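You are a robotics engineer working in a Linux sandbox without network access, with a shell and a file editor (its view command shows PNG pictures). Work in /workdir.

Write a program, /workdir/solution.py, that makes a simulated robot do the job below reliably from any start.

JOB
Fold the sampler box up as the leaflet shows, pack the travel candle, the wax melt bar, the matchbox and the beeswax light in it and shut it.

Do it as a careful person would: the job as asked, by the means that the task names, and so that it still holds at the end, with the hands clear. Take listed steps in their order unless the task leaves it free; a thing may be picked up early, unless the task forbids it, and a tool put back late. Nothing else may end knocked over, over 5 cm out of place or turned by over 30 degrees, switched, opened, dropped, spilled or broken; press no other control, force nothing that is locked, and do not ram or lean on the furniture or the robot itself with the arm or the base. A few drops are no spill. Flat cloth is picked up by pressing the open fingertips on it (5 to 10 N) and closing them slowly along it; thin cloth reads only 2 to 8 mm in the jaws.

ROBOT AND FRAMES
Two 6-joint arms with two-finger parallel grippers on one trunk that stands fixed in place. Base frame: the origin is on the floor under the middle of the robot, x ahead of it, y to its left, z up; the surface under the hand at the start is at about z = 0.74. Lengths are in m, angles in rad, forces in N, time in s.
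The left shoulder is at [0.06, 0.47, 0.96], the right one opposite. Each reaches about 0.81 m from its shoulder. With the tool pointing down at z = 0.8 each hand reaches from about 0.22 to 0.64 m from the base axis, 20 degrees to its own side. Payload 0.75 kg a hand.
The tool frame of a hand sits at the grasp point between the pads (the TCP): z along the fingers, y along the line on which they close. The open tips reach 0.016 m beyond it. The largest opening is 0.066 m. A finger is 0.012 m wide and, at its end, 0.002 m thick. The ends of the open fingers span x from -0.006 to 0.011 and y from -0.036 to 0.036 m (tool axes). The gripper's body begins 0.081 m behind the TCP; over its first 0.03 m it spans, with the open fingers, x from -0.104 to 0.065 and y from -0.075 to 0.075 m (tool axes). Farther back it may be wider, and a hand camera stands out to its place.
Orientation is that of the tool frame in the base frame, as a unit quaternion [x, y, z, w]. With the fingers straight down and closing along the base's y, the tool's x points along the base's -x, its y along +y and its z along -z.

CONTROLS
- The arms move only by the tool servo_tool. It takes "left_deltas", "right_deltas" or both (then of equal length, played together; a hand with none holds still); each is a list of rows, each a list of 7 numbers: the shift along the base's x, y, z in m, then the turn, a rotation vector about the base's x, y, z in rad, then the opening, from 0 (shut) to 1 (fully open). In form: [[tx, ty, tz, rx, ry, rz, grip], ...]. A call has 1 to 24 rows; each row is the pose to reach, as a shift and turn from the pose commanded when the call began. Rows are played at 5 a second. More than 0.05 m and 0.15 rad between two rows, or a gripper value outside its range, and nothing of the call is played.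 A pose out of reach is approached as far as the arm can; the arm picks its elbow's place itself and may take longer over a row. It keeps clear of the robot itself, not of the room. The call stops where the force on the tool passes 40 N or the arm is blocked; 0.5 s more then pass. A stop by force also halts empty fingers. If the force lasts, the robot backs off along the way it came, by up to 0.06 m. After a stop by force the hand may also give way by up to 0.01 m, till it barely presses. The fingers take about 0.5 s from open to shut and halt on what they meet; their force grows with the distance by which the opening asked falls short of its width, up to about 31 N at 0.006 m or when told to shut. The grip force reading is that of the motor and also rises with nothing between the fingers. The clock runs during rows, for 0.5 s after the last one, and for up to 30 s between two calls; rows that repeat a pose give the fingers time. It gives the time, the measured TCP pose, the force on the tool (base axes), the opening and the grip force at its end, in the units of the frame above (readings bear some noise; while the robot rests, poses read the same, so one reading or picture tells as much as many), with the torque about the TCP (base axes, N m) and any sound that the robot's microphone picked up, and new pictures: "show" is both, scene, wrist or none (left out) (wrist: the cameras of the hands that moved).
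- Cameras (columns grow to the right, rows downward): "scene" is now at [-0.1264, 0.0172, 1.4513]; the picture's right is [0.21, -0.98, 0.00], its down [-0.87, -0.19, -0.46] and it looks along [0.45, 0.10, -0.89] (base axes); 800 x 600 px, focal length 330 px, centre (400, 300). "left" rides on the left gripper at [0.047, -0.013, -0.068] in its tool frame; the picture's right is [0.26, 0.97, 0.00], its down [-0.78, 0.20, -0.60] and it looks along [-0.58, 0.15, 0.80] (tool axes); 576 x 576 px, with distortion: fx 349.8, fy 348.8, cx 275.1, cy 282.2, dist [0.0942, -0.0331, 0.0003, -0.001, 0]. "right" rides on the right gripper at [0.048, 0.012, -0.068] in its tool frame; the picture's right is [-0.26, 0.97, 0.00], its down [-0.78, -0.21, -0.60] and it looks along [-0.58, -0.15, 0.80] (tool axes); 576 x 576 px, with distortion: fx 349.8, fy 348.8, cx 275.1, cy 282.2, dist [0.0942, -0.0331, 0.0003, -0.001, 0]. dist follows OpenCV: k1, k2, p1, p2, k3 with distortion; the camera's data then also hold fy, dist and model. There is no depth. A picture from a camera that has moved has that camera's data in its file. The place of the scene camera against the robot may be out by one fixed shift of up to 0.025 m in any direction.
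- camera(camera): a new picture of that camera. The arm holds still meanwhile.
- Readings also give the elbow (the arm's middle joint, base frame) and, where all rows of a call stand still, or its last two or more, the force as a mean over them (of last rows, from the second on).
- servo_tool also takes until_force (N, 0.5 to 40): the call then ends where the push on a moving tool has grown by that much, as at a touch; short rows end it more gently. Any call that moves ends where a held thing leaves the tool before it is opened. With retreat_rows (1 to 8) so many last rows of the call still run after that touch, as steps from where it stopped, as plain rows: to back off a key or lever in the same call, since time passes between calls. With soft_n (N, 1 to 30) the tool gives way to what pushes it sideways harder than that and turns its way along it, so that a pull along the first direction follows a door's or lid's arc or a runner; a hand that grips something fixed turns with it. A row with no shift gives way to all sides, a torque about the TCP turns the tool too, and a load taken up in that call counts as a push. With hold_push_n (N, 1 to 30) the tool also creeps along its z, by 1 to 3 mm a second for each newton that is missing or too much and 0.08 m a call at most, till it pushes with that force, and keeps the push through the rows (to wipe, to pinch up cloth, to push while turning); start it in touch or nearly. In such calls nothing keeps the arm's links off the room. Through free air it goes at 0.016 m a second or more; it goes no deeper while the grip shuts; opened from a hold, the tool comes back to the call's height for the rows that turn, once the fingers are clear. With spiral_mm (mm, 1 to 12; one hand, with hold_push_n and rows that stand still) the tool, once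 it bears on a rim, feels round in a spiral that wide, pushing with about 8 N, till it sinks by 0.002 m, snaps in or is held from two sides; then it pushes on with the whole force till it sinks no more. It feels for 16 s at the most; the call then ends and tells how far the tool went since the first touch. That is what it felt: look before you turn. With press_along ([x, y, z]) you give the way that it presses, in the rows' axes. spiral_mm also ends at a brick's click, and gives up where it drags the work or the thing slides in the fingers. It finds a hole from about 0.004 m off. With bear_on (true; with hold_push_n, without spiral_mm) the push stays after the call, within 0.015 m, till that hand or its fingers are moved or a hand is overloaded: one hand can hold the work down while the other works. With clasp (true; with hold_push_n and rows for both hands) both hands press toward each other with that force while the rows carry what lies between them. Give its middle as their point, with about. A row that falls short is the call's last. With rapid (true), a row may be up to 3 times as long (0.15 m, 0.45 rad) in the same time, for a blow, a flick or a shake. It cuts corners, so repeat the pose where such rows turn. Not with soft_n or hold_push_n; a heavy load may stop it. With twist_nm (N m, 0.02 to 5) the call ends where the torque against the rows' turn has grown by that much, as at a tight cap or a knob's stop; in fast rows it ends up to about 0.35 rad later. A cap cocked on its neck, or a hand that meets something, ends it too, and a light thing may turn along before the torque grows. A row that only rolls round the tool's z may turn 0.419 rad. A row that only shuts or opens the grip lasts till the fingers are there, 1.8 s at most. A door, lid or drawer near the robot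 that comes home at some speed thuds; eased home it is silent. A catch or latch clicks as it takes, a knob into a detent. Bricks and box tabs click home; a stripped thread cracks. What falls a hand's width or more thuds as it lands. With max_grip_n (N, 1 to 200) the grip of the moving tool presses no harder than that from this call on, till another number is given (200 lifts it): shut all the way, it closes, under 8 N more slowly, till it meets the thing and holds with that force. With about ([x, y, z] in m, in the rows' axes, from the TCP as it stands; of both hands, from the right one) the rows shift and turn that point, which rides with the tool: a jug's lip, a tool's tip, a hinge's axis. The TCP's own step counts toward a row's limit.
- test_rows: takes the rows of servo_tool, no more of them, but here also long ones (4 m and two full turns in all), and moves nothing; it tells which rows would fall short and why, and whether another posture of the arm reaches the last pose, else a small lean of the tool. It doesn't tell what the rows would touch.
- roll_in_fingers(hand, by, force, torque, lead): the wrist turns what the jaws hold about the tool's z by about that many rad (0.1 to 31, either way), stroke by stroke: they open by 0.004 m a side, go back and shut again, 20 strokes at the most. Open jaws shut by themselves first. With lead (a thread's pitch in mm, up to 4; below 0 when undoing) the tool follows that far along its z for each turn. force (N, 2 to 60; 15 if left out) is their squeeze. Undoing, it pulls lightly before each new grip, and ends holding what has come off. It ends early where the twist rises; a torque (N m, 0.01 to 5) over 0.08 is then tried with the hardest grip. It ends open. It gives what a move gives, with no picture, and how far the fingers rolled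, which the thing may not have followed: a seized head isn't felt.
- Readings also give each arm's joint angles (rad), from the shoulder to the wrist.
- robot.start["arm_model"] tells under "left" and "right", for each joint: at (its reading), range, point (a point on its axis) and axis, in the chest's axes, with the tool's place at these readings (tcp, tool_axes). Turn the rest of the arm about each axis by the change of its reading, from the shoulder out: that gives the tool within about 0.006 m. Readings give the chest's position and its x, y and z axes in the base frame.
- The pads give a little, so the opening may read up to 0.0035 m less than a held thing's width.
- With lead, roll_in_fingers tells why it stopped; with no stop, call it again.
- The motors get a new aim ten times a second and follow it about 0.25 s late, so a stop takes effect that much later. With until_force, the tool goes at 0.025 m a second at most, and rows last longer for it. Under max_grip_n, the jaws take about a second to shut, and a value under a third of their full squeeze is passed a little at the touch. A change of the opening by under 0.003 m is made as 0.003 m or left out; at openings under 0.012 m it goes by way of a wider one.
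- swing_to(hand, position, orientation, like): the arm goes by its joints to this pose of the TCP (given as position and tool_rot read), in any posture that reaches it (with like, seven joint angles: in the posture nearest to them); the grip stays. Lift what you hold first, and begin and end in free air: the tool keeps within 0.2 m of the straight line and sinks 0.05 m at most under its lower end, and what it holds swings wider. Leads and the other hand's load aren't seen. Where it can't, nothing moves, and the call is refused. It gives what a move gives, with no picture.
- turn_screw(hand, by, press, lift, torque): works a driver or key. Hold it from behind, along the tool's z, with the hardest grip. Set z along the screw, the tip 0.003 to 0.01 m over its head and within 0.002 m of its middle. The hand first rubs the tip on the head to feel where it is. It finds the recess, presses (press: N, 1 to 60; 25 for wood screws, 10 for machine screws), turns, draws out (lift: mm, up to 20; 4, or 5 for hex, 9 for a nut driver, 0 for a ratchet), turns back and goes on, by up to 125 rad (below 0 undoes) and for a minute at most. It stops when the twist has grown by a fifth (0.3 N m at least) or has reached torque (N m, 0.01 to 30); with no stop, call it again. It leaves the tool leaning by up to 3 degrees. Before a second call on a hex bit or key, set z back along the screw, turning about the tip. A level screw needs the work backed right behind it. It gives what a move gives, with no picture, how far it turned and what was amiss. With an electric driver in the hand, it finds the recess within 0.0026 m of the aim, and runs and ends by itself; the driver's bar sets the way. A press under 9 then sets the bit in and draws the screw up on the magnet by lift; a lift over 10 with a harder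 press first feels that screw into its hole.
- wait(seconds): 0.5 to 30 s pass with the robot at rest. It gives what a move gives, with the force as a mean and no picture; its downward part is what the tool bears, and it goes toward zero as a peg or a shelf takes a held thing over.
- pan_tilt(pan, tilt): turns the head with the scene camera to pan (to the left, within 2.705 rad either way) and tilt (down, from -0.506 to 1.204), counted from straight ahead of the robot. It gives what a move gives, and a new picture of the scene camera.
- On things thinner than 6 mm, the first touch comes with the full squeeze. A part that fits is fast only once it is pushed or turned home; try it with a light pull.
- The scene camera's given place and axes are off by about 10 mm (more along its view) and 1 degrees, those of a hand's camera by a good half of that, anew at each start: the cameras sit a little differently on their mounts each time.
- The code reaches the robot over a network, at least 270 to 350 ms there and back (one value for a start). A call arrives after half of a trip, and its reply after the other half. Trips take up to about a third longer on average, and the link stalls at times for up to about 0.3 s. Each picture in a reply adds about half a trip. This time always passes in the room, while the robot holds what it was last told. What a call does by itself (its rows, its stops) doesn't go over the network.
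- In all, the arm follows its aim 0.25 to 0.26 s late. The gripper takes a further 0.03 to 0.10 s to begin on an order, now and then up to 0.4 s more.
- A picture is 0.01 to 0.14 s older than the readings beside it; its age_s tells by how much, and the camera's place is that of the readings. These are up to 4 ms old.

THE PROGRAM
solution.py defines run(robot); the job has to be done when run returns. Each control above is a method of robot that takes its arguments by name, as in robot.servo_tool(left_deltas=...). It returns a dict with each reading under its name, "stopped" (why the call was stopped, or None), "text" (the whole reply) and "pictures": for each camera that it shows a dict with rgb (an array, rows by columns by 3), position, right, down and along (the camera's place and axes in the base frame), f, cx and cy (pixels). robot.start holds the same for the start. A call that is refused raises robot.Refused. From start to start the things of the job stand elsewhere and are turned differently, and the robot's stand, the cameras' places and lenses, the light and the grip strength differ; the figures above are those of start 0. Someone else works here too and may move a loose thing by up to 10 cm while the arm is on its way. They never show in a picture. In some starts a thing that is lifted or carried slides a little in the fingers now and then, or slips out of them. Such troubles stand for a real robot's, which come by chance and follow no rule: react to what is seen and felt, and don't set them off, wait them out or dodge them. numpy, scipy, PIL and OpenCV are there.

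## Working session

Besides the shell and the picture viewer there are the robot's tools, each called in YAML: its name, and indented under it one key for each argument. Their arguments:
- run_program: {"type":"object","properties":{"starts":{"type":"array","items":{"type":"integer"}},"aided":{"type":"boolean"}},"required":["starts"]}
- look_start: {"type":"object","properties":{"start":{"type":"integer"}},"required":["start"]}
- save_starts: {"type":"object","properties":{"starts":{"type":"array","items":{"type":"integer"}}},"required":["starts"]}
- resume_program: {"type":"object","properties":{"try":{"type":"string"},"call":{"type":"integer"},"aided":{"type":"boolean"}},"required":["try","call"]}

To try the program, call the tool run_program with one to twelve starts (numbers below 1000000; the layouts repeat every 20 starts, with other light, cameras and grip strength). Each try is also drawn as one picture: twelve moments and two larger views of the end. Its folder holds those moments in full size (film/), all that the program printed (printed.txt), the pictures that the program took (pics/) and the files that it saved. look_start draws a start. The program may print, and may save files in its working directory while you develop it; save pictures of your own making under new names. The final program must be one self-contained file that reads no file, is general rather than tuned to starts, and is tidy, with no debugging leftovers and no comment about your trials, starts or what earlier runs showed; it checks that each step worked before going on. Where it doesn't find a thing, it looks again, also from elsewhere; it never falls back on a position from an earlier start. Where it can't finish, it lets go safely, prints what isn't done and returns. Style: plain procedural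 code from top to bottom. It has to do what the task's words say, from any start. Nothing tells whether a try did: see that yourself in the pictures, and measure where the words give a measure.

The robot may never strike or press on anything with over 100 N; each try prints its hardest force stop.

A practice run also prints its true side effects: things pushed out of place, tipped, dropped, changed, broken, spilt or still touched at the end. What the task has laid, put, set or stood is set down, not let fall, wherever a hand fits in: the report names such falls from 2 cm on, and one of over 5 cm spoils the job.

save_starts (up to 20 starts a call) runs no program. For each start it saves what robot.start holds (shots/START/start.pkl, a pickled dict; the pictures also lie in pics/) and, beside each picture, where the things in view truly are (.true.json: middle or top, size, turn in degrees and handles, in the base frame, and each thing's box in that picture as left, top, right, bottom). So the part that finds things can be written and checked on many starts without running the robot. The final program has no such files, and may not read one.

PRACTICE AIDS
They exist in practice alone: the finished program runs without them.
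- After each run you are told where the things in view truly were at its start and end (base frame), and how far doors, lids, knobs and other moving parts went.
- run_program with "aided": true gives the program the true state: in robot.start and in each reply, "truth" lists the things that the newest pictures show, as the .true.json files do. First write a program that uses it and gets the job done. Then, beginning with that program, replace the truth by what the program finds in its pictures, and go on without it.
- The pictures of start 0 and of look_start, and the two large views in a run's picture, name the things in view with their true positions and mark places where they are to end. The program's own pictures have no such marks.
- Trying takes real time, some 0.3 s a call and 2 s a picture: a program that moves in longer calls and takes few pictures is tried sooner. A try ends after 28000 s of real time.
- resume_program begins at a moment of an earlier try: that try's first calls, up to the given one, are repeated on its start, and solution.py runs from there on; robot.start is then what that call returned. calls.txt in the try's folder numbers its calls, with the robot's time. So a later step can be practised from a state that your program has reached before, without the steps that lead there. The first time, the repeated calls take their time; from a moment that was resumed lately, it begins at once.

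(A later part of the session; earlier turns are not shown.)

```bash
cd /workdir; sed -n '1452,1927p' dev/main.py
```

```text
# Where the box stands for each part of the work: ahead of the robot, and toward the hand at its front wall.
SIDES_AT, FRONT_AT, WINGS_AT, PACKING_AT = (0.407, 0.086), (0.412, -0.025), (0.405, 0.135), (0.39, 0.0)


def roles():
    """The hand at the front wall, the hand at the lid, and the way along the box's x toward the robot."""
    return HANDS[S["near"] < 0], HANDS[S["near"] > 0], S["near"]


def station(place):
    return np.array([place[0], place[1] * S["near"], np.pi * (S["near"] > 0)])


def angle_of(name):
    return S["angles"].get(name, 0.0)


def scene_box():
    """A view of the scene camera with the hands out of its way, and the box's place in it."""
    step_aside()
    for near in (bool(S["angles"]), False):
        view = scene_view()
        place, score = find_box(view, S["box"], 0.15, 40) if near else find_box(view, np.array([0.43, 0, 0]), 0.3, 180)
        if score > 0.4:
            return view, place
    raise Failed("the box is not seen")


def find_blank():
    """Find the flat blank, and set both arms and the scene camera right by it."""
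    S["scene"] = np.zeros(6)
    call("pan_tilt", pan=0.0, tilt=HEAD_TILT)
    S["box"] = first = scene_box()[1]
    S["near"] = 1 if np.cos(first[2]) < 0 else -1
    sights = []
    for hand, way in zip(roles(), (-1, 1)):
        k = side_of(hand)
        p, R = at(np.array([0, way * 0.195, 0.145]), slant(0, 0, way * Y))
        away = (p - shoulder(hand)) * [1, 1, 0]
        tour = [(p - unit(away) * max(np.linalg.norm(away) - 0.54, 0), R)]
        tour += [(mm(x, k * y, 140) + TABLE * UP, slant(toward_x, k * toward_y, camera_side)) for x, y, toward_x, toward_y, camera_side in (
            (390, 130, 0, 0, -X), (430, 140, 0, -45, -X), (440, 40, 0, -30, -k * Y), (420, 80, 0, 20, -X), (350, 60, 25, 15, -X))]
        for where in tour:
            travel(hand, where, 1)
            if look(hand, first=True):
                (origin, axes), (p, R) = box_frame(), pose(hand)
                sights.append((hand, joints(hand), (p - origin) @ axes, axes.T @ R))
                calibrate(sights)
        if sum(sight[0] == hand for sight in sights) < 3:
            raise Failed(f"the {hand} camera does not show the blank")
        park(hand)
    view, second = scene_box()
    if np.abs((second - first) * [1, 1, 0.2]).max() > 0.012:
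        raise Failed("the blank has moved")
    S["scene"] = fit_box(view, {}, {}, np.r_[0, 0, 0, S["box"][:2] - second[:2], 0], (0.01, 0.01, 0.07, 0.02, 0.02, 0.015), (8, 6, 4, 3, 2, 2))[0]
    view = corrected(view, S["scene"])
    survey(view, ITEMS)
    S["room"] = map_room(view)
    change = way_to(station(SIDES_AT))
    S["busy"] = clearance(footprint(box_parts(), [S["box"] + share * change for share in shares(change)] + [station(FRONT_AT)]))


def clear_away(name):
    """Move a thing aside where it lies in the way of the folding."""
    if on_map(S["busy"], S["items"][name]) < ITEMS[name]["radius"] + 0.012:
        hand = hand_for(name)
        pick(hand, name)
        put_aside()
        if spy(hand, name, 0.05) is None:
            raise Failed(f"the {name} is not where it was put")


def bring(place):
    """Slide the box to where the next step is within reach of both hands."""
    (f, b, n), target = roles(), station(place)
    start, sent, weights = S["box"], None, np.array([1, 1, 0.2])
    for near_enough in (0.009, 0.009, 0.009, 0.012, 0.015, 0.02):
        if S["locked"]:
            hand, point, R = f, mm(75 * n, -70, 135), slant(0, 0, n * X)
        elif angle_of(("side", n)) > 75:
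            hand, point, R = b, mm(50 * n, 90, 115), slant(0, -5, Y)
        else:
            hand, point, R = f, mm(0, -120, 90), slant(0, 10, -Y)
        make_way(b if hand == f else f)
        watch(hand, point, R)
        if np.abs(way_to(target) * weights).max() < near_enough:
            return
        if S["locked"]:
            carry(f, "front", mm(0, -112, 0), n * X, target)
        elif angle_of(("side", n)) > 75:
            carry(b, ("side", n), mm(124 * n, 40, 0), Y, target)
        else:
            followed = 1.0 if sent is None else np.clip(-way_to(start) * weights @ sent / (sent @ sent), 0.6, 1.0)
            start, sent = S["box"], way_to(target) / followed * weights
            drag({b: (mm(0, 200, 2.8), slant(0, -10, Y), 7), f: (mm(0, -120, 2.8), R, 10)}, start + sent / weights)
    raise Failed("the box does not slide to its place")


def crease(hand, name, edge, R, view, end=80.0, over=20.0):
    """Pry a flat panel up till it stays high enough for a finger to get behind it."""
    for _ in range(7):
        watch(hand, *view, unknown={name: (0, 110)})
        if angle_of(name) >= 28:
            return
        pry(hand, name, edge, R, {name: end}, over, 0.5, 8.5 if angle_of(name) < 4 else 6.5)
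    raise Failed(f"the panel {name} does not lift")


def bend(hand, name, edge, R, view, wanted, end, press, ear=None):
    """Bend a creased panel over, farther and harder each time, till it springs back no more than to the wanted angle."""
    for more in (0, 4, 8):
        if angle_of(name) < wanted:
            sweep(hand, name, edge, R, end + more, press * (1 + more / 16), 4)
            watch(hand, *view, unknown={name: (20, 120), **({ear: (-45, 0)} if ear else {})})
    if angle_of(name) < wanted - 4:
        raise Failed(f"the panel {name} does not stay up")


def raise_sides():
    f, b, n = roles()
    near, near_edge, near_R = ("side", n), mm(136 * n, 25, 0), slant(-8 * n, -18, Y)
    far, far_edge, far_R = ("side", -n), mm(-136 * n, -15, 0), slant(8 * n, 25, -Y)
    near_view, far_view = (mm(105 * n, 100, 80), near_R), (mm(-105 * n, -90, 80), far_R)
    bring(SIDES_AT)
    if angle_of(far) < 28:
        park(f)
        hold(b, mm(30 * n, 35, 2.8), lean(90 + 10 * n, -28), 13)
        crease(f, far, far_edge, far_R, far_view)
        park(f)
        let_go()
    if angle_of(near) < 78:
        park(b)
        hold(f, mm(-45 * n, -12, 2.8), lean(270, -33), 10.5)
        crease(b, near, near_edge, near_R, near_view)
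        bend(b, near, near_edge, near_R, near_view, 82, 143, 14, ("back ear", n))
        S["angles"]["front ear", n] = angle_of(("back ear", n))
        park(b)
        let_go()
    park(f)
    hold(b, mm(30 * n, 35, 2.8), lean(90 + 10 * n, -28), 10)
    crease(f, far, far_edge, far_R, far_view)
    bend(f, far, far_edge, slant(0, 25, -Y), far_view, 82, 143, 11, ("front ear", -n))
    S["angles"]["back ear", -n] = angle_of(("front ear", -n))
    park(f)
    let_go()
    park(b)


def fold_ears(end):
    f, b, n = roles()
    hand, holder, way = (f, b, -1) if end == "front" else (b, f, 1)
    ears = [(end + " ear", s) for s in (n, -n)]
    view = mm(0, 135 * way, 115), slant(0, 0, way * Y)
    bring(SIDES_AT if end == "front" else FRONT_AT)
    park(hand)
    hold(holder, mm(0, 190 if end == "front" else -160, 2.8), lean(90 * way, 20), 10)
    watch(hand, *view, unknown={ear: (-50, 110) for ear in ears})
    for ear in ears:
        for angle in (152, 158, 162):
            if angle_of(ear) < 79:
                swing_ear(hand, ear, angle)
                watch(hand, *view, unknown={ear: (0, 110)})
        if angle_of(ear) < 74:
            raise Failed(f"the {end} ears do not stay in")
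    park(hand)
    let_go()
    park(holder)


def see_front():
    """Look at the strip of the front wall from above the box's near side."""
    f, b, n = roles()
    point = np.array([0.088 * n, spot("inner", mm(0, -185.8, 0), {})[1] / 2 - 0.04, 0.115])
    watch(f, point, slant(-15 * n, 0, n * X), unknown=dict.fromkeys(("front", "top", "inner"), (0, 72)), height=0.13)


def roll_front():
    f, b, n = roles()
    if angle_of("front") > 80:
        return
    bring(FRONT_AT)
    park(f)
    hold(b, mm(0, 35, 2.8), lean(90, -34), 13, 0)
    for _ in range(8):
        see_front()
        if angle_of("front") > 38 and angle_of("top") + angle_of("inner") > 42:
            roll(f)
            park(b)
            return
        if angle_of("front") > 15:
            raise_front(f)
        else:
            edge, R = mm(0, -185.8, 0), slant(0, 8, n * X)
            pry(f, "inner", edge, R, dict(front=60, top=16, inner=10), 0, 1, 6.5 if spot("inner", edge, {})[2] < 0.005 else 5.5, 0.012)
    raise Failed("the front wall does not come up")


def lock_front():
    """Roll the front wall and press its tabs into their slots till they click."""
    f, b, n = roles()
    roll_front()
    for force in (13, 16, 17):
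        S["locked"] = S["clicks"] > 0
        if S["locked"]:
            watch(f, mm(75 * n, -70, 135), slant(0, 0, n * X))
        else:
            see_front()
        if angle_of("front") < 80:
            raise Failed("the front wall has sprung open")
        seat(f, force)
        if S["clicks"]:
            S["locked"] = True
            S["angles"].update(LOCKED)
            return
        clamp(f, "front", mm(0, -103, 0), n * X)
        unclamp(f)
    raise Failed("the inner wall's tabs have not clicked home")


def fold_wings():
    f, b, n = roles()
    bring(WINGS_AT)
    if angle_of(("wing", n)) < 88:
        park(f)
        hold(b, mm(-45 * n, 235, 2.8), lean(90, -30), 14)
        edge, R = mm(123.3 * n, 205, 0), slant(-8 * n, 20, -Y)
        view = mm(95 * n, 130, 90), R
        crease(f, ("wing", n), edge, R, view)
        bend(f, ("wing", n), edge, R, view, 88, 156, 1)
        park(f)
        let_go()
    park(b)
    hold(f, mm(30 * n, 195, 2.8), lean(270, -32), 15, 0.6)
    edge, view = mm(-10 * n, 324.9, 0), (mm(-20 * n, 370, 80), slant(0, -25, Y))
    crease(b, "flap", edge, slant(0, -10, n * X), view, 70, 0)
    bend(b, "flap", edge, slant(0, -30, n * X), view, 58, 112, 0)
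    edge, R = mm(-123.3 * n, 235, 0), slant(8 * n, -25, Y)
    view = mm(-95 * n, 310, 80), R
    crease(b, ("wing", -n), edge, R, view)
    bend(b, ("wing", -n), edge, slant(0, -28, Y), view, 88, 150, 1)
    park(b)
    let_go()
    park(f)


def pack(name):
    hand = hand_for(name)
    bring(PACKING_AT)
    make_way(*HANDS)
    for _ in range(3):
        pick(hand, name)
        if S["load"]["R"][2, 2] < -0.995 and S["load"]["width"] == ITEMS[name]["grips"][0][1]:
            break
        put_aside()
    else:
        raise Failed(f"the {name} cannot be taken upright")
    watch(hand, mm(20 * S["near"], 0, 100), slant(0, 0, S["near"] * X), opening=None, height=CARRY_Z)
    check_load()
    settle(hand, slot(name, CARRY_Z), 0.002)
    set_down(*slot(name, CARD + GRASP_Z))
    if spy(hand, name, 0.04) is None or not is_in_box(name):
        raise Failed(f"the {name} is not seen in the box")
    S["packed"].add(name)


def raise_lid():
    f, b, n = roles()
    view = mm(115 * n, 220, 175), slant(-15 * n, -10, n * X)
    if angle_of("back") < 10:
        bring(PACKING_AT)
    for _ in range(3):
        park(f)
        watch(b, *view, unknown={"back": (0, 90), "lid": (0, 90 if angle_of("lid") > 30 else 60)}, height=0.19)
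        if spot("lid", mm(0, 283.5, 0), {})[2] > 0.035:
            return
        watch(f, mm(60 * n, -20, 120), slant(0, 20, Y))
        clamp(f, ("side", n), mm(128 * n, 30, 0), Y, 30, 10)
        watch(b, mm(30 * n, 300, 120), slant(-15 * n, -10, n * X), unknown={"flap": (30, 110)})
        lift_lid(b)
        unclamp(f)
    raise Failed("the lid does not come up")


def hold_tray():
    f, b, n = roles()
    watch(f, mm(60 * n, -80, 120), slant(0, 20, Y))
    clamp(f, ("side", n), mm(128 * n, -45, 0), Y, 40, 10)


def swing_lid():
    """Push the lid over the box till its wings are inside, and keep it there."""
    f, b, n = roles()
    start = angle_of("back") + 0.75 * angle_of("lid")
    far, near = lid_tip(start, 0.06), lid_tip(start, 0.01)
    first, second = [[(lid_tip(angle), polar(Y, angle + 90)) for angle in np.linspace(*span)] for span in ((start, 128, 22), (128, AJAR, 8))]
    hold_tray()
    travel(b, far, 0, 0.19)
    settle(b, near, 0.003)
    push(b, first)
    unclamp(f)
    park(f)
    push(b, second)
    S["angles"].update(BACK_UP, lid=AJAR - 92)


def pin_back():
    """Push the back wall upright and bear on it: a lid that has sprung open is too soft in its hinge to pull it up."""
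    f, b, n = roles()

    def tip(back, gap=0.0):
        return at(spot("lid", np.array([0, LID_Y + 0.004, 0]), {"back": back}) + gap * Y, slant(0, -50, Y), 0, -Y)

    far, near = tip(angle_of("back"), 0.04), tip(angle_of("back"), 0.012)
    stroke = [(tip(back), -2 * Y) for back in np.linspace(angle_of("back"), 98, 16)]
    stroke += [(tip(96), -2 * Y - force * UP) for force in (2, 4, 6, 6)]
    hold_tray()
    travel(b, far, 0, 0.19)
    settle(b, near, 0.003)
    push(b, stroke)
    unclamp(f)
    S["angles"].update(BACK_UP, lid=angle_of("lid") + 6)


def corner_grip(total, flap, reach=23.0, gap=0.0):
    """Pose with one fingertip on the lid and the other so many mm down the flap, for the sum of the back wall's and the lid's angles."""
    low = spot("flap", np.array([0.022 * S["near"], FLAP_Y + reach / 1000, 0]), {"lid": total - angle_of("back"), "flap": flap})
    lean_by = np.degrees(np.arcsin(reach * np.sin(np.radians(flap)) / 33)) + total - 180
    return pad(low + gap * unit([0, -1, 2.5]), slant(0, lean_by, S["near"] * X), 0.5, -Y)


def take_corner():
    """Take the lid over with the fingertips across its front edge."""
    f, b, n = roles()
    watch(f, mm(80 * n, -100, 150), slant(-15 * n, 20, n * X), unknown={"lid": (45, 80), "flap": (30, 100)}, height=0.15)
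    total, flap = angle_of("back") + angle_of("lid"), angle_of("flap")
    if not 132 < total < 167:
        raise Failed("the lid has not come over the box")
    travel(f, corner_grip(total, flap, gap=0.035)[:2], 0.5, 0.15)
    settle(f, corner_grip(total, flap, gap=0.012)[:2], 0.002)
    stroke = [corner_grip(total, flap, gap=0.006)] + [corner_grip(angle, flap) for angle in np.linspace(total, AJAR + 2, 3 + int(abs(AJAR - total) / 3))]
    push(f, [(where, 0 * UP) for where in stroke + stroke[-1:]])
    S["angles"]["lid"] = AJAR + 2 - angle_of("back")


def back_box():
    """Take the other hand off the lid and set its fingertips behind the box."""
    f, b, n = roles()
    R = lean(-90, 42)
    withdraw(b, mm(0, 50, 40))
    travel(b, at(mm(5 * n, 105, 40), R, 0.8), 0.8, 0.12)
    settle(b, at(mm(5 * n, 92, 40), R, 0.8), 0.002)
    push(b, [(at(mm(5 * n, y, 40), R, 0.8), 0 * UP) for y in (88, 85, 83, 83)])


def tuck_flap():
    """Bend the flap in with the outer fingertip and bring it down behind the front wall."""
    f = roles()[0]
    if not look(f):
        raise Failed("the box is not seen")
    keys = np.array([(AJAR + 2, angle_of("flap"), 23), (AJAR + 2, 92, 23), (161, 110, 23), (169, 108, 23), (175, 96, 10)])
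    steps = np.vstack([np.linspace(one, two, 4, endpoint=False) for one, two in zip(keys, keys[1:])] + [keys[-1:]] * 2)
    push(f, [(corner_grip(*step), np.interp(k, (0, 5, 12, 16), (0, 0.8, 0.8, 0)) * Y - UP * (k > 12)) for k, step in enumerate(steps)])


def on_lid(total, lean_by):
    """Pose with the fingertip that is nearer to the hinge on the lid, for the sum of the back wall's and the lid's angles."""
    point = spot("lid", np.array([0.022 * S["near"], FLAP_Y - 0.029, 0]), {"lid": total - angle_of("back")})
    return pad(point, slant(0, lean_by, S["near"] * X), 0.5, Y)


def press_lid():
    """Press a lid home whose flap is behind the front wall."""
    f = roles()[0]
    keys = (175, 10, 1), (176.5, 5, 1), (178, 0, 2), (180, -4, 2), (181, -7, 3), (181, -7, 4), (181, -7, 4)
    push(f, [(on_lid(total, lean_by), -force * UP) for total, lean_by, force in keys])
    call("wait", seconds=5)
    withdraw(f, 0.06 * UP)


def lid_is_down():
    """Look closely at a lid that the scene camera shows over the box."""
    f, b, n = roles()
    watch(f, mm(80 * n, -100, 120), slant(-15 * n, 20, n * X), unknown={"lid": (60, 95)}, height=0.13)
    return angle_of("back") + angle_of("lid") > 175


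def shut_lid():
    f, b, n = roles()
    if angle_of("lid") < 80:
        raise_lid()
        if angle_of("lid") < 30:
            swing_lid()
            take_corner()
            back_box()
        else:
            pin_back()
            take_corner()
        tuck_flap()
        press_lid()
        withdraw(b, mm(0, 40, 40))
        guess_lid()
    for _ in range(3):
        if angle_of("lid") < 70:
            raise Failed("the lid has sprung open")
        if lid_is_down():
            return
        travel(f, on_lid(162, 0)[:2], 0.5, 0.12)
        press_lid()
    raise Failed("the lid stays ajar")


def guess_lid():
    """Tell roughly from the scene camera how a lid stands that has been let go."""
    step_aside()
    view = scene_view()

    def match(angles):
        S["angles"].update(zip(("back", "lid", "flap"), angles))
        return find_box(view, S["box"], 0.1, 12)[1]

    match(max(((0, 0, 60), (20, 14, 60), (45, 18, 60), (42, 44, 60), (47, 48, 60), (53, 50, 60), (70, 55, 60), (90, 90, 88)), key=match))


def recover():
    """Put down what is held, take both hands off the box and find everything again."""
    S["holding"] = {}
    if S["load"]:
        hand, name = S["load"]["hand"], S["load"]["name"]
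        drive({hand: [pose(hand)]})
        if holds(hand, S["load"]["width"]):
            put_aside()
        else:
            S["fallen"].add(name)
            S["load"], S["items"][name] = None, np.r_[pose(hand)[0][:2], 0]
    for hand in HANDS:
        release(hand, 0.014)
    if "back" in S["angles"]:
        guess_lid()
    if "room" in S:
        view, S["box"] = scene_box()
        survey(view, [name for name in ITEMS if name not in S["packed"]])


def attempt(robot, step, *arguments):
    """Do a step, starting it afresh where it fails; tells whether it got done."""
    for tries in range(TRIES):
        try:
            if tries:
                recover()
            step(*arguments)
            return True
        except (Failed, robot.Refused) as trouble:
            print(f"{step.__name__.replace('_', ' ')}: {trouble}")
    return False


STEPS = [("finding the blank and the things", find_blank),
         *[(f"moving the {name} out of the way", clear_away, name) for name in SLOTS],
         ("raising the sides", raise_sides),
         ("folding in the front ears", fold_ears, "front"),
         ("folding in the back ears", fold_ears, "back"),
         ("rolling the front wall", lock_front),
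         ("folding the lid's wings and flap", fold_wings),
         *[(f"packing the {name}", pack, name) for name in SLOTS],
         ("shutting the lid", shut_lid)]


def run(robot):
    begin(robot)
    for index, (_, *step) in enumerate(STEPS):
        if not attempt(robot, *step):
            attempt(robot, recover)
            print("Not done:", ", ".join(entry[0] for entry in STEPS[index:]))
            return
    attempt(robot, step_aside)
    print("The box is folded, packed and shut.")
```

```bash
cd /workdir; ls runs/122_start43 | tr '\n' ' ' | cut -c1-1500; echo; cat dev/t54.py; cd dev; python t54.py 122_start43 600 640 2>&1 | cut -c1-220 | tail -60
```

```text
calls.txt film film.png fit0005l.jpg fit0007l.jpg fit0009l.jpg fit0011l.jpg fit0013l.jpg fit0015l.jpg fit0018r.jpg fit0020r.jpg fit0022r.jpg fit0024r.jpg fit0026r.jpg fit0028r.jpg fit0059l.jpg fit0061r.jpg fit0068l.jpg fit0076l.jpg fit0080r.jpg fit0087l.jpg fit0094l.jpg fit0103l.jpg fit0110l.jpg fit0115r.jpg fit0125r.jpg fit0135r.jpg fit0143r.jpg fit0150r.jpg fit0157l.jpg fit0165l.jpg fit0171r.jpg fit0180r.jpg fit0183r.jpg fit0188l.jpg fit0199l.jpg fit0208l.jpg fit0221l.jpg fit0226r.jpg fit0234r.jpg fit0237l.jpg fit0244r.jpg fit0255r.jpg fit0265r.jpg fit0270r.jpg fit0274r.jpg fit0278l.jpg fit0287l.jpg fit0297l.jpg fit0304l.jpg fit0322l.jpg fit0328l.jpg fit0338l.jpg fit0342r.jpg fit0349l.jpg fit0357l.jpg fit0367l.jpg fit0375l.jpg fit0383l.jpg fit0390l.jpg fit0397r.jpg fit0407r.jpg fit0415r.jpg fit0417r.jpg fit0427r.jpg fit0437r.jpg fit0448r.jpg fit0457r.jpg fit0463l.jpg fit0471l.jpg fit0481r.jpg fit0492l.jpg fit0503r.jpg fit0511l.jpg fit0519l.jpg fit0529r.jpg fit0538l.jpg fit0548l.jpg fit0556l.jpg fit0564l.jpg fit0567r.jpg fit0570l.jpg fit0578r.jpg fit0593r.jpg fit0596l.jpg fit0616l.jpg fit0627l.jpg fit0636l.jpg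 log.pkl pics printed.txt solution.py state_0.pkl state_103.pkl state_11.pkl state_110.pkl state_115.pkl state_125.pkl state_13.pkl state_135.pkl state_143.pkl state_15.pkl state_150.pkl state_157.pkl state_165.pkl state_169.pkl state_171.pkl state_18.pkl state_180.pkl state_183.pkl state_188.pkl state_199.pkl state_20.pkl state_208.pkl state_22.pkl state_221.pkl state_

import sys,glob; sys.path.insert(0,'/workdir/dev')
from dry import *
run=glob.glob(f'/workdir/runs/{sys.argv[1]}')[0]; a,b=int(sys.argv[2]),int(sys.argv[3])
st=pickle.load(open(run+f'/state_{sys.argv[4] if len(sys.argv)>4 else a}.pkl','rb'))[1]; S.update(st)
log=pickle.load(open(run+'/log.pkl','rb'))
o,B=box_frame(); last={}
print(run,S['box'].round(3),{short(k):round(v) for k,v in S['angles'].items() if k in('lid','flap','back')})
for c,h,cmd,q,F,Mo,side,g in log:
    if a<=c<=b and (h not in last or np.abs(last[h]-q).max()>0.004):
        last[h]=q
        p,R=true_pose(h,q); pg,Rg=true_pose(h,g)
        print(c,h[0],'tip',((p+R@[0.003,0,0.016]-o)@B*1000).round(),'goal',((pg+Rg@[0.003,0,0.016]-o)@B*1000).round(),'F',(F@B).round())
Traceback (most recent call last):
  File "/workdir/dev/t54.py", line 4, in <module>
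    st=pickle.load(open(run+f'/state_{sys.argv[4] if len(sys.argv)>4 else a}.pkl','rb'))[1]; S.update(st)
                   ~~~~^^^^^^^^^^^^^^^^^^^^^^^^^^^^^^^^^^^^^^^^^^^^^^^^^^^^^^^^^^^^^^^^
FileNotFoundError: [Errno 2] No such file or directory: '/workdir/runs/122_start43/state_600.pkl'
```

```bash
cd /workdir; sed -n '1,270p' dev/main.py
```

```text
import re
from itertools import product

import numpy as np
import cv2
from scipy.optimize import least_squares
from scipy.spatial.transform import Rotation

HANDS = ("left", "right")
TABLE = 0.74
OPENING = 0.0659
DOWN = np.diag([-1.0, 1.0, -1.0])
UP = np.array([0.0, 0.0, 1.0])
JOINTS = [0, 1, 3, 4, 5, 6]
STIFFNESS = np.array([80.0, 220.0, 220.0, 15.0, 80.0, 12.0])
OVERSHOOT = np.array([0.0015, 0.0005, 0.0045, 0.0025, 0.0035, 0.002])
S = {}


class Failed(Exception):
    """A step could not be done."""


# ---------------------------------------------------------------- geometry

def unit(v):
    v = np.asarray(v, float)
    return v / np.linalg.norm(v, axis=-1, keepdims=True)


def mm(*values):
    return np.array(values) / 1000


def rot(vector):
    return cv2.Rodrigues(np.asarray(vector, float))[0]


def rotvec(R):
    return Rotation.from_matrix(R).as_rotvec()


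def turn(axis, degrees):
    return rot(unit(axis) * np.radians(degrees))


def wrap(angle, period=2 * np.pi):
    return (angle + period / 2) % period - period / 2


def bearing(way):
    return np.arctan2(way[1], way[0])


def tool(along, x_hint):
    """Tool orientation with the fingers pointing along a direction."""
    z = unit(along)
    x = unit(np.asarray(x_hint, float) - z * (z @ x_hint))
    return np.c_[x, np.cross(z, x), z]


# ---------------------------------------------------------------- arms

def shoulder(hand):
    return S["arm"][hand]["point"][0]


def forward(hand, q):
    """Tool position and axes, joint points and joint axes for six joint angles."""
    m = S["arm"][hand]
    R, t, points, axes = np.eye(3), np.zeros(3), [], []
    for point, axis, angle in zip(m["point"], m["axis"], q - m["at"]):
        points.append(R @ point + t)
        axes.append(R @ axis)
        step = rot(axis * angle)
        t = t + R @ (point - step @ point)
        R = R @ step
    return R @ m["tcp"] + t, R @ m["axes"], np.array(points), np.array(axes)


def inverse(hand, q, p, R):
    """Joint angles near q for a tool pose, and how far they fall short."""
    low, high = S["arm"][hand]["range"].T
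    for _ in range(40):
        p1, R1, points, axes = forward(hand, q)
        error = np.r_[p - p1, 0.2 * cv2.Rodrigues(R @ R1.T)[0].ravel()]
        if np.linalg.norm(error) < 5e-5:
            break
        jac = np.vstack([np.cross(axes, p1 - points).T, 0.2 * axes.T])
        step = jac.T @ np.linalg.solve(jac @ jac.T + 1e-5 * np.eye(6), error)
        q = np.clip(q + step * min(1.0, 0.25 / (np.abs(step).max() + 1e-12)), low, high)
    return q, np.linalg.norm(error)


def joint_lead(hand, q, side):
    """How far each joint's command has to lead it against friction and sag."""
    p, _, points, axes = forward(hand, q)
    lever = 0.4 * (points[1] + points[2]) + 0.35 * (points[2] + points[4]) + 0.45 * (points[4] + p) - 2.4 * points[1]
    load = 9.81 * axes[1] @ np.cross(UP, lever)
    lead = side * np.array([0.003, 0.0085 + 0.0016 * abs(load), 0.009, 0.0032, 0.0055, 0.0033])
    lead[1] -= 0.0034 * load
    return lead


def joints(hand):
    """Measured joint angles, refined by the finer pose reading."""
    q = np.array(S["reply"][hand + "_joint angles"])[JOINTS]
    R = Rotation.from_quat(S["reply"][hand + "_tool_rot"]).as_matrix()
    return inverse(hand, q, np.array(S["reply"][hand + "_position"]), R)[0]


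def true_pose(hand, q):
    """The tool's pose for some joint readings, set right by what the hand's camera has shown."""
    p, R = forward(hand, q + S["offset"][hand])[:2]
    return p + S["shift"][hand], S["twist"][hand] @ R


def pose(hand):
    """Where the tool is."""
    return true_pose(hand, joints(hand))


def goal(hand):
    """Where the tool was last sent."""
    return true_pose(hand, S["goal"][hand])


def solve(hand, q, p, R):
    q, short = inverse(hand, q + S["offset"][hand], p - S["shift"][hand], S["twist"][hand].T @ R)
    return q - S["offset"][hand], short


def pushing(hand, where, force, torque=np.zeros(3)):
    """Where to send the tool so that, held up at a pose, its fingertips push with a force and a torque."""
    q = solve(hand, S["goal"][hand], *where[:2])[0]
    p, R, points, axes = forward(hand, q)
    return true_pose(hand, q + (np.cross(axes, p + 0.016 * R[:, 2] - points) @ force + axes @ torque) / STIFFNESS) + where[2:]


def call(name, **arguments):
    S["reply"] = {**S["reply"], **getattr(S["robot"], name)(**arguments)}
    S["clicks"] += S["reply"]["text"].count("click")
    return S["reply"]


def begin(robot):
    start = robot.start
    S.update(robot=robot, reply=start, clicks=0, arm={}, offset={}, shift={}, twist={}, goal={}, command={}, side={}, grip={},
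             mount={}, given={}, holding={}, load=None, locked=False, table={}, scene=np.zeros(6), items={},
             packed=set(), fallen=set(), angles={}, box=np.zeros(3))
    chest = np.array(start["chest position"])
    for hand in HANDS:
        m = start["arm_model"][hand]
        S["arm"][hand] = dict(point=np.array(m["point"])[JOINTS] + chest, axis=unit(np.array(m["axis"])[JOINTS]),
                              at=np.array(m["at"])[JOINTS], range=np.array(m["range"])[JOINTS] + [0.04, -0.04],
                              tcp=np.array(m["tcp"]) + chest, axes=Rotation.from_matrix(np.array(m["tool_axes"]).T).as_matrix())
        S["offset"][hand], S["shift"][hand], S["twist"][hand] = np.zeros(6), np.zeros(3), np.eye(3)
        S["grip"][hand] = min(1.0, start[hand + "_width"] / OPENING)
        anchor(hand, np.zeros(6))
        picture, (p, R) = start["pictures"][hand], pose(hand)
        S["given"][hand] = ((picture["position"] - p) @ R, R.T @ camera_axes(picture))


def camera_axes(picture):
    return Rotation.from_matrix(np.c_[picture["right"], picture["down"], picture["along"]]).as_matrix()


def anchor(hand, side):
    """Take the measured posture as the one that the present command stands for."""
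    S["side"][hand] = side
    S["goal"][hand] = q = joints(hand)
    S["command"][hand] = q + joint_lead(hand, q, side)


def between(a, b, step=0.03):
    """Poses on the straight way from a to b, without a."""
    shift, vector = b[0] - a[0], rotvec(b[1] @ a[1].T)
    n = int(max(np.linalg.norm(shift) / step, np.linalg.norm(vector) / min(0.12, 8 * step))) + 1
    return [(a[0] + shift * k / n, rot(vector * k / n) @ a[1]) for k in range(1, n + 1)]


def plan(hand, path):
    """Joint commands for a path, each joint led by its friction in the way that it is about to go."""
    q = held = S["goal"][hand]
    side, grip, steps = S["side"][hand], S["grip"][hand], []
    for point in path:
        target, short = solve(hand, q, point[0], point[1])
        if short > 0.002:
            raise Failed(f"the {hand} hand cannot reach {np.round(point[0], 3)}")
        moving = ((np.abs(target - held) > 0.0012) | ((target - held) * side > 0)) & (hand not in S["holding"])
        side, held = np.where(moving, np.sign(target - held), side), np.where(moving, target, held)
        if not steps:
            steps.append((q + joint_lead(hand, q, side), q, side, grip))
        q, grip = target, point[2] if len(point) > 2 else grip
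        steps.append((q + joint_lead(hand, q, side), q, side, grip))
    return steps


def bridge(last, aims):
    """Rows, short enough for the controls, that lead from one set of joint commands to the next."""
    def short_enough(hand, commands):
        poses = [forward(hand, q)[:2] for q in commands]
        return np.abs(commands[1] - commands[0]).max() < 0.25 and all(
            np.linalg.norm(p1 - p0) < 0.046 and np.linalg.norm(rotvec(R1 @ R0.T)) < 0.138 for (p0, R0), (p1, R1) in zip(poses, poses[1:]))

    n = 1
    while not all(short_enough(hand, np.linspace(last[hand][0], aim[0], n + 1)) for hand, aim in aims.items()):
        n += 1
    return [{hand: (*[a + (b - a) * k for a, b in zip(last[hand][:2], aim)], *aim[2:]) for hand, aim in aims.items()}
            for k in np.arange(1, n + 1) / n]


def schedule(paths):
    """Rows in which the hands pass the points of their paths together."""
    plans = {hand: plan(hand, path) for hand, path in paths.items()}
    last, rows = {hand: (S["command"][hand], S["goal"][hand]) for hand in plans}, []
    for index in range(max(len(steps) for steps in plans.values())):
        aims = {hand: steps[min(index, len(steps) - 1)] for hand, steps in plans.items()}
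        rows, last = rows + bridge(last, aims), aims
    return rows


def drive(paths, touch=False, **options):
    """Play a path for one hand or both; with touch the arms may be left pressing on something.

    Card that slides from between the fingers does not end a path with touch; any other stop is a failure."""
    rows = schedule(paths)
    while rows:
        part, arguments = rows[:24], dict(options)
        for hand in paths:
            p0, R0 = forward(hand, S["command"][hand])[:2]
            deltas = arguments[hand + "_deltas"] = []
            for row in part:
                S["command"][hand], S["goal"][hand], S["side"][hand], S["grip"][hand] = row[hand]
                p, R = forward(hand, S["command"][hand])[:2]
                deltas.append([float(v) for v in (*(p - p0), *rotvec(R @ R0.T), S["grip"][hand])])
        stopped = call("servo_tool", **arguments)["stopped"]
        if not stopped:
            rows = rows[24:]
            continue
        for hand in HANDS:
            anchor(hand, np.zeros(6))
        row = re.search(r"row (\d+).*held thing", stopped)
        if not (touch and row):
            raise Failed(f"the move was stopped: {stopped}")
        rows = rows[min(int(row[1]), len(part)) - 1:]
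        rows = bridge({hand: (S["command"][hand], S["goal"][hand]) for hand in paths}, rows[0]) + rows[1:]
    if not touch:
        for hand in paths:
            anchor(hand, S["side"][hand])


def settle(hand, where, within=0.001):
    """Move through free air and correct what the arm missed, allowing for joints that overshoot when they turn back."""
    drive({hand: between(goal(hand), where)})
    for _ in range(3):
        if np.linalg.norm(pose(hand)[0] - where[0]) < within:
            break
        error = solve(hand, S["goal"][hand], *where[:2])[0] - S["goal"][hand]
        back = (error * S["side"][hand] < 0) & (np.abs(error) > 0.0012)
        S["command"][hand] = S["command"][hand] - S["side"][hand] * back * OVERSHOOT
        drive({hand: between(goal(hand), where)})


def shut_fingers(hand, force):
    drive({hand: [goal(hand) + (0,)] * 5}, touch=True, max_grip_n=force)


# ---------------------------------------------------------------- cameras
```

```bash
cd /workdir; tail -25 runs/122_start43/trace.txt | cut -c1-260; ls runs/122_start43/film; cd dev; python t54.py 122_start43 596 640 596 2>&1 | cut -c1-220 | tail -60
```

```text
#461 == pack wax melt bar t=1044 real=1428
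#489 == pack matchbox t=1101 real=1502
#508 == pack travel candle t=1140 real=1552
#535 == pack beeswax light t=1196 real=1621
#554 == shut_lid t=1237 real=1666
#567 look r 0.94 r=(-1 -0 -0) d=(-3 2 0) back=0/0 lid=0/-0 T:front=89 fear-=90 box=(387 4 0 -179) 
#578 look r 0.99 r=(-0 0 0) d=(2 3 2) flap=62/63  
#593 look r 0.95 r=(-0 -0 1) d=(4 -2 -1) back=17 lid=15/15 T:top=84 inner=95 flap=60 
#609 swing_lid r tip=(-23 28 128) miss=(-0 1 2) F=(5 5 3) w=0 T:back=90 lid=39 box=(400 4 3 179) tilt=2
#614 swing_lid r tip=(-24 1 94) miss=(-0 0 3) F=(5 5 4) w=0 T:lid=64 box=(398 7 0 180)
#616 look l 0.88 r=(0 -1 0) d=(0 -1 1) lid=65/65 flap=56/60  
#634 find_box 0.35 (404 11 -182) T:flap=91 box=(401 12 0 180)
#634 find_box 0.33 (404 13 -184) 
#634 find_box 0.40 (407 18 -189) 
#634 find_box 0.55 (409 28 -195) 
#634 find_box 0.62 (404 24 -185) 
#634 find_box 0.62 (406 19 -179) 
#634 find_box 0.63 (403 20 -179) 
#634 find_box 0.93 (404 10 -180) 
#634 find_box 0.93 (404 10 -180) 
#636 look l 0.87 r=(-0 -0 0) d=(-0 -3 0) lid=86/87 T:bear+=89 wing+=102 
#636 == step_aside t=1431 real=1937
#637 The box is folded, packed and shut.
#638  
#638 saved z
00_0s.png
01_52s.png
02_97s.png
03_160s.png
04_254s.png
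05_401s.png
06_558s.png
07_735s.png
08_906s.png
09_1114s.png
10_1369s.png
11_1440s.png
/workdir/runs/122_start43 [ 0.4    0.004 -3.148] {'flap': 59, 'back': 17, 'lid': 15}
597 l tip [ 88. -33.  77.] goal [ 87. -32.  78.] F [-2.  1.  3.]
597 r tip [123. 226. 175.] goal [121. 225. 175.] F [-2. -3. -2.]
598 l tip [ 86. -30.  69.] goal [ 87. -32.  69.] F [ 5. -4.  2.]
599 l tip [ 87. -34.  68.] goal [ 87. -32.  69.] F [-4.  4. -4.]
600 l tip [ 85. -32.  70.] goal [ 87. -32.  69.] F [ 0. -1. -4.]
601 l tip [ 88. -33.  68.] goal [ 87. -32.  69.] F [-4.  4. -3.]
602 l tip [ 84. -32.  35.] goal [ 87. -32.  33.] F [ 3. -5.  3.]
603 l tip [ 82. -31.  35.] goal [ 84. -32.  35.] F [ 4. -3.  3.]
603 r tip [123. 226. 176.] goal [121. 225. 175.] F [-1. -1. -2.]
604 l tip [ 84. -30.  35.] goal [ 93. -42.  16.] F [-5.  5. 18.]
605 r tip [-21. 285. 101.] goal [-24. 285. 100.] F [-0. -0.  1.]
606 l tip [ 85. -31.  35.] goal [ 93. -42.  16.] F [-4.  3. 20.]
606 r tip [-24. 285.  50.] goal [-24. 285.  48.] F [4. 0. 2.]
607 r tip [-24. 235.  47.] goal [-24. 235.  48.] F [5. 2. 2.]
608 l tip [ 85. -32.  35.] goal [ 94. -41.  17.] F [-5.  4. 18.]
608 r tip [-23.  28. 128.] goal [-23.  27. 126.] F [5. 5. 3.]
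610 l tip [ 88. -68.  77.] goal [ 86. -69.  80.] F [-3.  3. -5.]
611 l tip [  12. -231.  125.] goal [  11. -230.  123.] F [ 1.  0. -4.]
611 r tip [-24.  26. 127.] goal [-23.  27. 126.] F [3. 3. 3.]
612 l tip [  -7. -266.  132.] goal [  -8. -266.  130.] F [ 6. -3. -0.]
613 r tip [-24.   1.  94.] goal [-23.   1.  91.] F [5. 5. 4.]
615 l tip [  79. -101.  152.] goal [  80. -100.  152.] F [ 4. -4. -0.]
615 r tip [-24.  -0.  93.] goal [-23.   1.  91.] F [4. 4. 4.]
617 l tip [ 27. -77. 137.] goal [ 28. -75. 138.] F [ 6. -5. -0.]
618 l tip [ 27. -64. 119.] goal [ 28. -66. 117.] F [ 5. -5.  1.]
619 l tip [ 28. -66. 114.] goal [ 28. -66. 117.] F [-2.  1.  3.]
620 l tip [ 30. -68. 112.] goal [ 28. -66. 117.] F [-3.  4. -3.]
621 l tip [ 26. -64. 120.] goal [ 28. -66. 117.] F [-0.  0. -4.]
622 l tip [ 28. -66. 100.] goal [ 28. -64.  99.] F [-6.  7. -2.]
623 r tip [-23.  50. 130.] goal [-24.  50. 132.] F [-5. -4. -4.]
624 r tip [  5. 105.  47.] goal [  6. 105.  43.] F [4. 3. 3.]
625 r tip [ 6. 91. 43.] goal [ 6. 92. 43.] F [4. 4. 2.]
626 l tip [ 28. -67. 101.] goal [ 28. -64.  99.] F [-5.  5. -1.]
626 r tip [ 5. 84. 42.] goal [ 6. 83. 43.] F [4. 6. 2.]
628 l tip [ 26. -62.  61.] goal [ 27. -60.  57.] F [ 4. -6.  2.]
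628 r tip [ 4. 84. 41.] goal [ 6. 83. 43.] F [3. 3. 2.]
629 l tip [ 25. -60.  65.] goal [ 29. -64.  46.] F [  5. -10.  15.]
631 l tip [ 26. -60. 125.] goal [ 25. -60. 125.] F [ 0. -0. -3.]
632 l tip [ 26. -60. 126.] goal [ 26. -60. 125.] F [-0. -0. -2.]
632 r tip [  7. 125.  77.] goal [  4. 124.  80.] F [-5. -3. -4.]
633 l tip [  78. -433.  256.] goal [  76. -435.  255.] F [-0. -0. -4.]
633 r tip [ 69. 444. 254.] goal [ 70. 445. 254.] F [-0. -0. -3.]
635 l tip [  78. -105.  123.] goal [  79. -103.  123.] F [ 3. -4.  1.]
637 l tip [  75. -435.  251.] goal [  76. -435.  254.] F [-1. -1. -4.]
637 r tip [ 69. 445. 254.] goal [ 70. 445. 254.] F [-5. -2.  2.]
```

View /workdir/runs/122_start43/fit0636l.jpg

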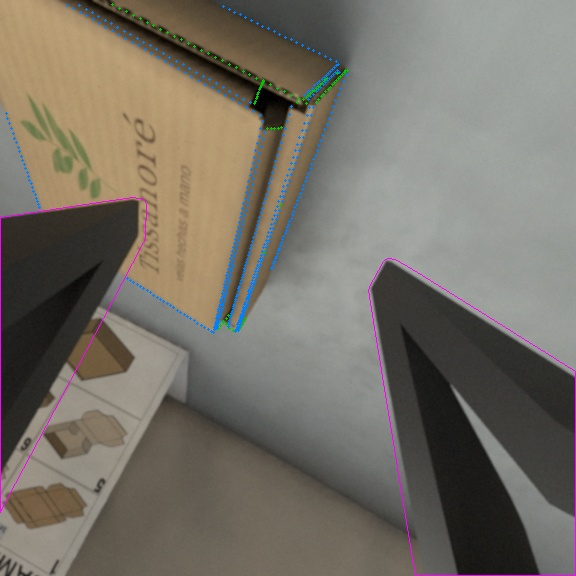

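```bash
cd /workdir; grep -n "pack\|spy\|item" runs/122_start43/trace.txt | cut -c1-260 | tail -20; sed -n '1250,1452p' dev/main.py; sed -n '738,756p' dev/main.py
```

```text
62:#461 == pack wax melt bar t=1044 real=1428
63:#489 == pack matchbox t=1101 real=1502
64:#508 == pack travel candle t=1140 real=1552
65:#535 == pack beeswax light t=1196 real=1621
84:#637 The box is folded, packed and shut.


def side_of(hand):
    return 1 if hand == "left" else -1


def hand_for(name):
    return "left" if S["items"][name][1] > 0.03 else "right"


def park(*hands, height=0.146):
    for hand in hands:
        k = side_of(hand)
        travel(hand, (np.array([0.41, 0.27 * k, TABLE + height]), slant(0, -10 * k, Y * k)), 1, height - 0.036)


def make_way(*hands):
    """Park those of some hands that are over the middle of the table."""
    park(*[hand for hand in hands if goal(hand)[0][1] * side_of(hand) < 0.25])


def step_aside():
    """Raise both hands out of the scene camera's way."""
    paths = {}
    for hand in HANDS:
        p, R = goal(hand)
        above = (np.r_[p[:2], max(p[2], TABLE + 0.13)], R)
        paths[hand] = between((p, R), above) + swing(hand, above, (np.array([0.33, 0.44 * side_of(hand), TABLE + 0.27]), DOWN))
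    drive(paths)


def survey(view, names):
    """Find things on the table, first in a view of the scene camera and then with the head turned to either side."""
    missing = list(names)
    for pan in (None, -0.45, 0.45, 0.0):
        if pan is not None:
            call("pan_tilt", pan=pan, tilt=HEAD_TILT)
            view = scene_view()
        for name in list(missing):
            place = find_item(view, name, S["items"][name] * [1, 1, 0], 0.2) if name in S["items"] else None
            if place is None:
                place = find_item(view, name, np.r_[MAP_CENTRE, 0], 0.62)
            if place is not None:
                S["items"][name] = place
                missing.remove(name)
        if pan is None and not missing:
            return
    if missing:
        raise Failed(f"the {missing[0]} is not seen")


def grasps(hand, name, place):
    """Ways to take a thing, the handiest first: tool orientation, width, and the turn that it is off by."""
    centre, options = np.r_[place[:2], TABLE + GRASP_Z], []
    others = [(S["items"][other][:2], ITEMS[other]["radius"]) for other in S["items"] if other != name]
    walls = clearance(footprint([part for part in box_parts() if part[:, 2].max() > 0.02], [S["box"]]))
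    inward, pivot = unit(np.r_[shoulder(hand)[:2] - place[:2], 0]), S["arm"][hand]["point"][1]
    for (angle, width), skew, flip in product(ITEMS[name]["grips"], (0, 12, -12, 24, -24), (0, 180)):
        if skew and width > 0.045:
            continue
        level = turn(UP, np.degrees(place[2]) + angle + skew + flip - 90) @ DOWN
        tips = [centre[:2] + s * (width / 2 + 0.012) * level[:2, 1] for s in (1, -1)]
        cost = abs(skew) / 6 + 0.4 * (1 - level[:, 0] @ inward) + 3 * (width > ITEMS[name]["grips"][0][1])
        cost += 6 * sum(np.linalg.norm(tip - other) < radius + 0.006 for tip in tips for other, radius in others)
        cost += 400 * np.maximum(0.02 - on_map(walls, tips), 0).sum()
        for tilt, sideways in product((0, 12, -12, 24, -24, 35, -35), (0, 10, -10)):
            R = level @ turn(Y, tilt) @ turn(X, sideways)
            if np.linalg.norm(centre - 0.2 * R[:, 2] - pivot) < 0.59:
                body = centre + np.array([[-0.14, 0, -0.12], [0, 0.09, -0.09], [0, -0.09, -0.09], [0.075, 0, -0.09]]) @ R.T
                crowded = ((body[:, 0] > 0.58) & (on_map(S["room"], body) < 0.01)).sum()
                options.append((cost + abs(tilt) / 8 + abs(sideways) / 2 + 5 * crowded, R, width, skew))
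    return [option[1:] for option in sorted(options, key=lambda option: option[0])]


def within_reach(hand, p, R):
    """Whether a hand gets to a pose along its fingers without straightening its wrist."""
    above = (p - 0.1 * R[:, 2], R)
    try:
        steps = plan(hand, swing(hand, goal(hand), above) + between(above, (p, R)))
    except Failed:
        return False
    return min(abs(step[1][4]) for step in steps[-5:]) > 0.2


def choose_grasp(hand, name, place):
    for grasp in grasps(hand, name, place)[:25]:
        if within_reach(hand, np.r_[place[:2], TABLE + GRASP_Z], grasp[0]):
            return grasp
    raise Failed(f"the {name} is out of reach")


def spy(hand, name, reach):
    """Look for a thing near where it was with a hand's camera; tells how far off it is, or None."""
    last = S["items"][name]
    place = find_item(hand_view(hand), name, last, reach)
    if place is None:
        return None
    place[2] = last[2] + wrap(place[2] - last[2], np.radians(ITEMS[name]["period"])) * (ITEMS[name]["period"] > 1)
    S["items"][name] = place
    return np.linalg.norm((place - last) * [1, 1, 0.03])


def holds(hand, width):
    return abs(S["reply"][hand + "_width"] + 0.0015 - width) < 0.006


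def pick(hand, name):
    """Close in on a thing by sight and grip it."""
    height = 0.1
    for _ in range(6):
        R, width, skew = choose_grasp(hand, name, S["items"][name])
        centre = np.r_[S["items"][name][:2], TABLE + GRASP_Z]
        if height > 0.05:
            travel(hand, (centre - height * R[:, 2], R), 1)
        else:
            drive({hand: swing(hand, goal(hand), (centre - height * R[:, 2], R))})
        off = spy(hand, name, 0.14 if height > 0.05 else 0.03)
        if off is None and height > 0.05:
            raise Failed(f"the {name} is not where it was")
        if off is not None and height < 0.05 and off < 0.012:
            break
        height = 0.1 if off is None or off > 0.04 else 0.04
    else:
        raise Failed(f"the {name} is not seen clearly")
    centre = np.r_[S["items"][name][:2], TABLE + GRASP_Z + 0.012 * abs(R[2, 1])]
    settle(hand, (centre - 0.036 * R[:, 2], R), 0.002)
    opening = min(1.0, (width + (0.012 if skew else 0.022)) / OPENING)
    drive({hand: [(centre - back * R[:, 2], R, opening) for back in (0.036, 0.024, 0.012, 0, 0)]})
    shut_fingers(hand, 14)
    if not holds(hand, width):
        raise Failed(f"the {name} is not gripped")
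    S["load"] = dict(hand=hand, name=name, R=R, width=width)


def release(hand, wider):
    """Open the fingers a little where they are and lift them clear."""
    (p, R), opening = pose(hand), min(1.0, (S["reply"][hand + "_width"] + wider) / OPENING)
    drive({hand: [(p, R, opening)] * 3 + [(p + z * UP, R) for z in (0.015, 0.035, 0.06) if p[2] < TABLE + 0.2]}, max_grip_n=200)


def check_load():
    if not holds(S["load"]["hand"], S["load"]["width"]):
        raise Failed(f"the {S['load']['name']} has slipped from the fingers")


def set_down(p, R):
    """Lower the held thing till it stands, and let go of it."""
    hand, name = S["load"]["hand"], S["load"]["name"]
    drive({hand: between(goal(hand), (p + 0.012 * UP, R), 0.02)}, touch=True)
    drive({hand: [(p + z * UP, R) for z in (0.012, 0.006, 0.001, -0.004, -0.004)]}, touch=True)
    check_load()
    if pose(hand)[0][2] > p[2] + 0.009:
        raise Failed(f"something is in the {name}'s way")
    S["load"], S["items"][name] = None, np.r_[p[:2], S["items"][name][2]]
    release(hand, 0.0105)


def free_spots(hand, name):
    """Places where a thing is in nothing's way and can be taken again, the nearest first."""
    spots = np.array(list(product(np.arange(0.28, 0.62, 0.01), side_of(hand) * np.arange(0.1, 0.66, 0.01))))
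    gaps = [on_map(S["room"], spots) + 0.01, on_map(S["busy"], spots) - 0.005]
    gaps += [np.linalg.norm(spots - place[:2], axis=1) - ITEMS[other]["radius"] - 0.005 for other, place in S["items"].items() if other != name]
    tight = np.maximum(0.025 + ITEMS[name]["radius"] - np.array(gaps), 0).sum(0)
    reach = np.linalg.norm(spots - shoulder(hand)[:2], axis=1)
    beyond = spots + 0.14 * unit(spots - shoulder(hand)[:2])
    awkward = np.abs(reach - np.clip(reach, 0.28, 0.55)) + 0.3 * (beyond[:, 0] > 0.56) * np.maximum(0.04 - on_map(S["room"], beyond), 0)
    awkward += 0.4 * np.maximum(spots[:, 0] - 0.57, 0)
    return spots[np.argsort(np.linalg.norm(spots - S["items"][name][:2], axis=1) + 30 * (tight + awkward))]


def put_aside():
    """Stand the held thing on a free spot, turned so that it is easy to take again."""
    hand, name, R = S["load"]["hand"], S["load"]["name"], S["load"]["R"]
    off = wrap(bearing(-R[:, 0]) - bearing(goal(hand)[0] - shoulder(hand)))
    for place in free_spots(hand, name)[:300]:
        p = np.r_[place, TABLE + GRASP_Z + 0.012 * abs(R[2, 1])]
        change = bearing(p - shoulder(hand)) + np.clip(off, -2.6, 2.6) * (abs(off) > 1.6) - bearing(-R[:, 0])
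        if within_reach(hand, p, rot(change * UP) @ R):
            break
    else:
        raise Failed(f"there is no room for the {name}")
    S["items"][name][2] += change
    R = S["load"]["R"] = rot(change * UP) @ R
    height = CARRY_Z if S["angles"] else 0.055
    travel(hand, (np.r_[place, TABLE + height], R), None, height)
    set_down(p, R)


def slot(name, height):
    """The tool's pose over a thing's place in the box."""
    origin, axes = box_frame()
    return origin + axes @ [-S["near"] * SLOTS[name][0], -S["near"] * SLOTS[name][1], height], axes @ slant(0, 0, S["near"] * X)


def is_in_box(name):
    origin, axes = box_frame()
    return np.all(np.abs((S["items"][name][:2] - origin[:2]) @ axes[:2, :2]) < (0.073, 0.063))


# ---------------------------------------------------------------- the job

HEAD_TILT, TRIES, AJAR = 1.0, 5, 156.0
# Where the box stands for each part of the work: ahead of the robot, and toward the hand at its front wall.


# ---------------------------------------------------------------- finding things

def ring(corners, radius):
    angles = 2 * np.pi * (np.arange(corners) + 0.5) / corners
    return radius * np.c_[np.cos(angles), np.sin(angles)]


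# Shape is the part that shows the colour; grips are the ways to close the fingers, as turn from its x axis and width.
ITEMS = {
    "wax melt bar": dict(shape=prism(ring(4, 2 ** 0.5) * [0.0375, 0.021], 0, 0.019), radius=0.043, period=180, grips=[(90, 0.042)]),
    "matchbox": dict(shape=prism(ring(4, 2 ** 0.5) * [0.0265, 0.018], 0, 0.017), radius=0.032, period=180, grips=[(90, 0.036), (0, 0.053)]),
    "travel candle": dict(shape=prism(ring(16, 0.0235), 0.021, 0.021), radius=0.027, period=1, grips=[(a, 0.054) for a in range(0, 180, 15)]),
    "beeswax light": dict(shape=prism(ring(6, 0.023), 0, 0.018), radius=0.023, period=60, grips=[(a, 0.040) for a in (0, 60, 120)]),
}


def shadow(view, parts, place):
```

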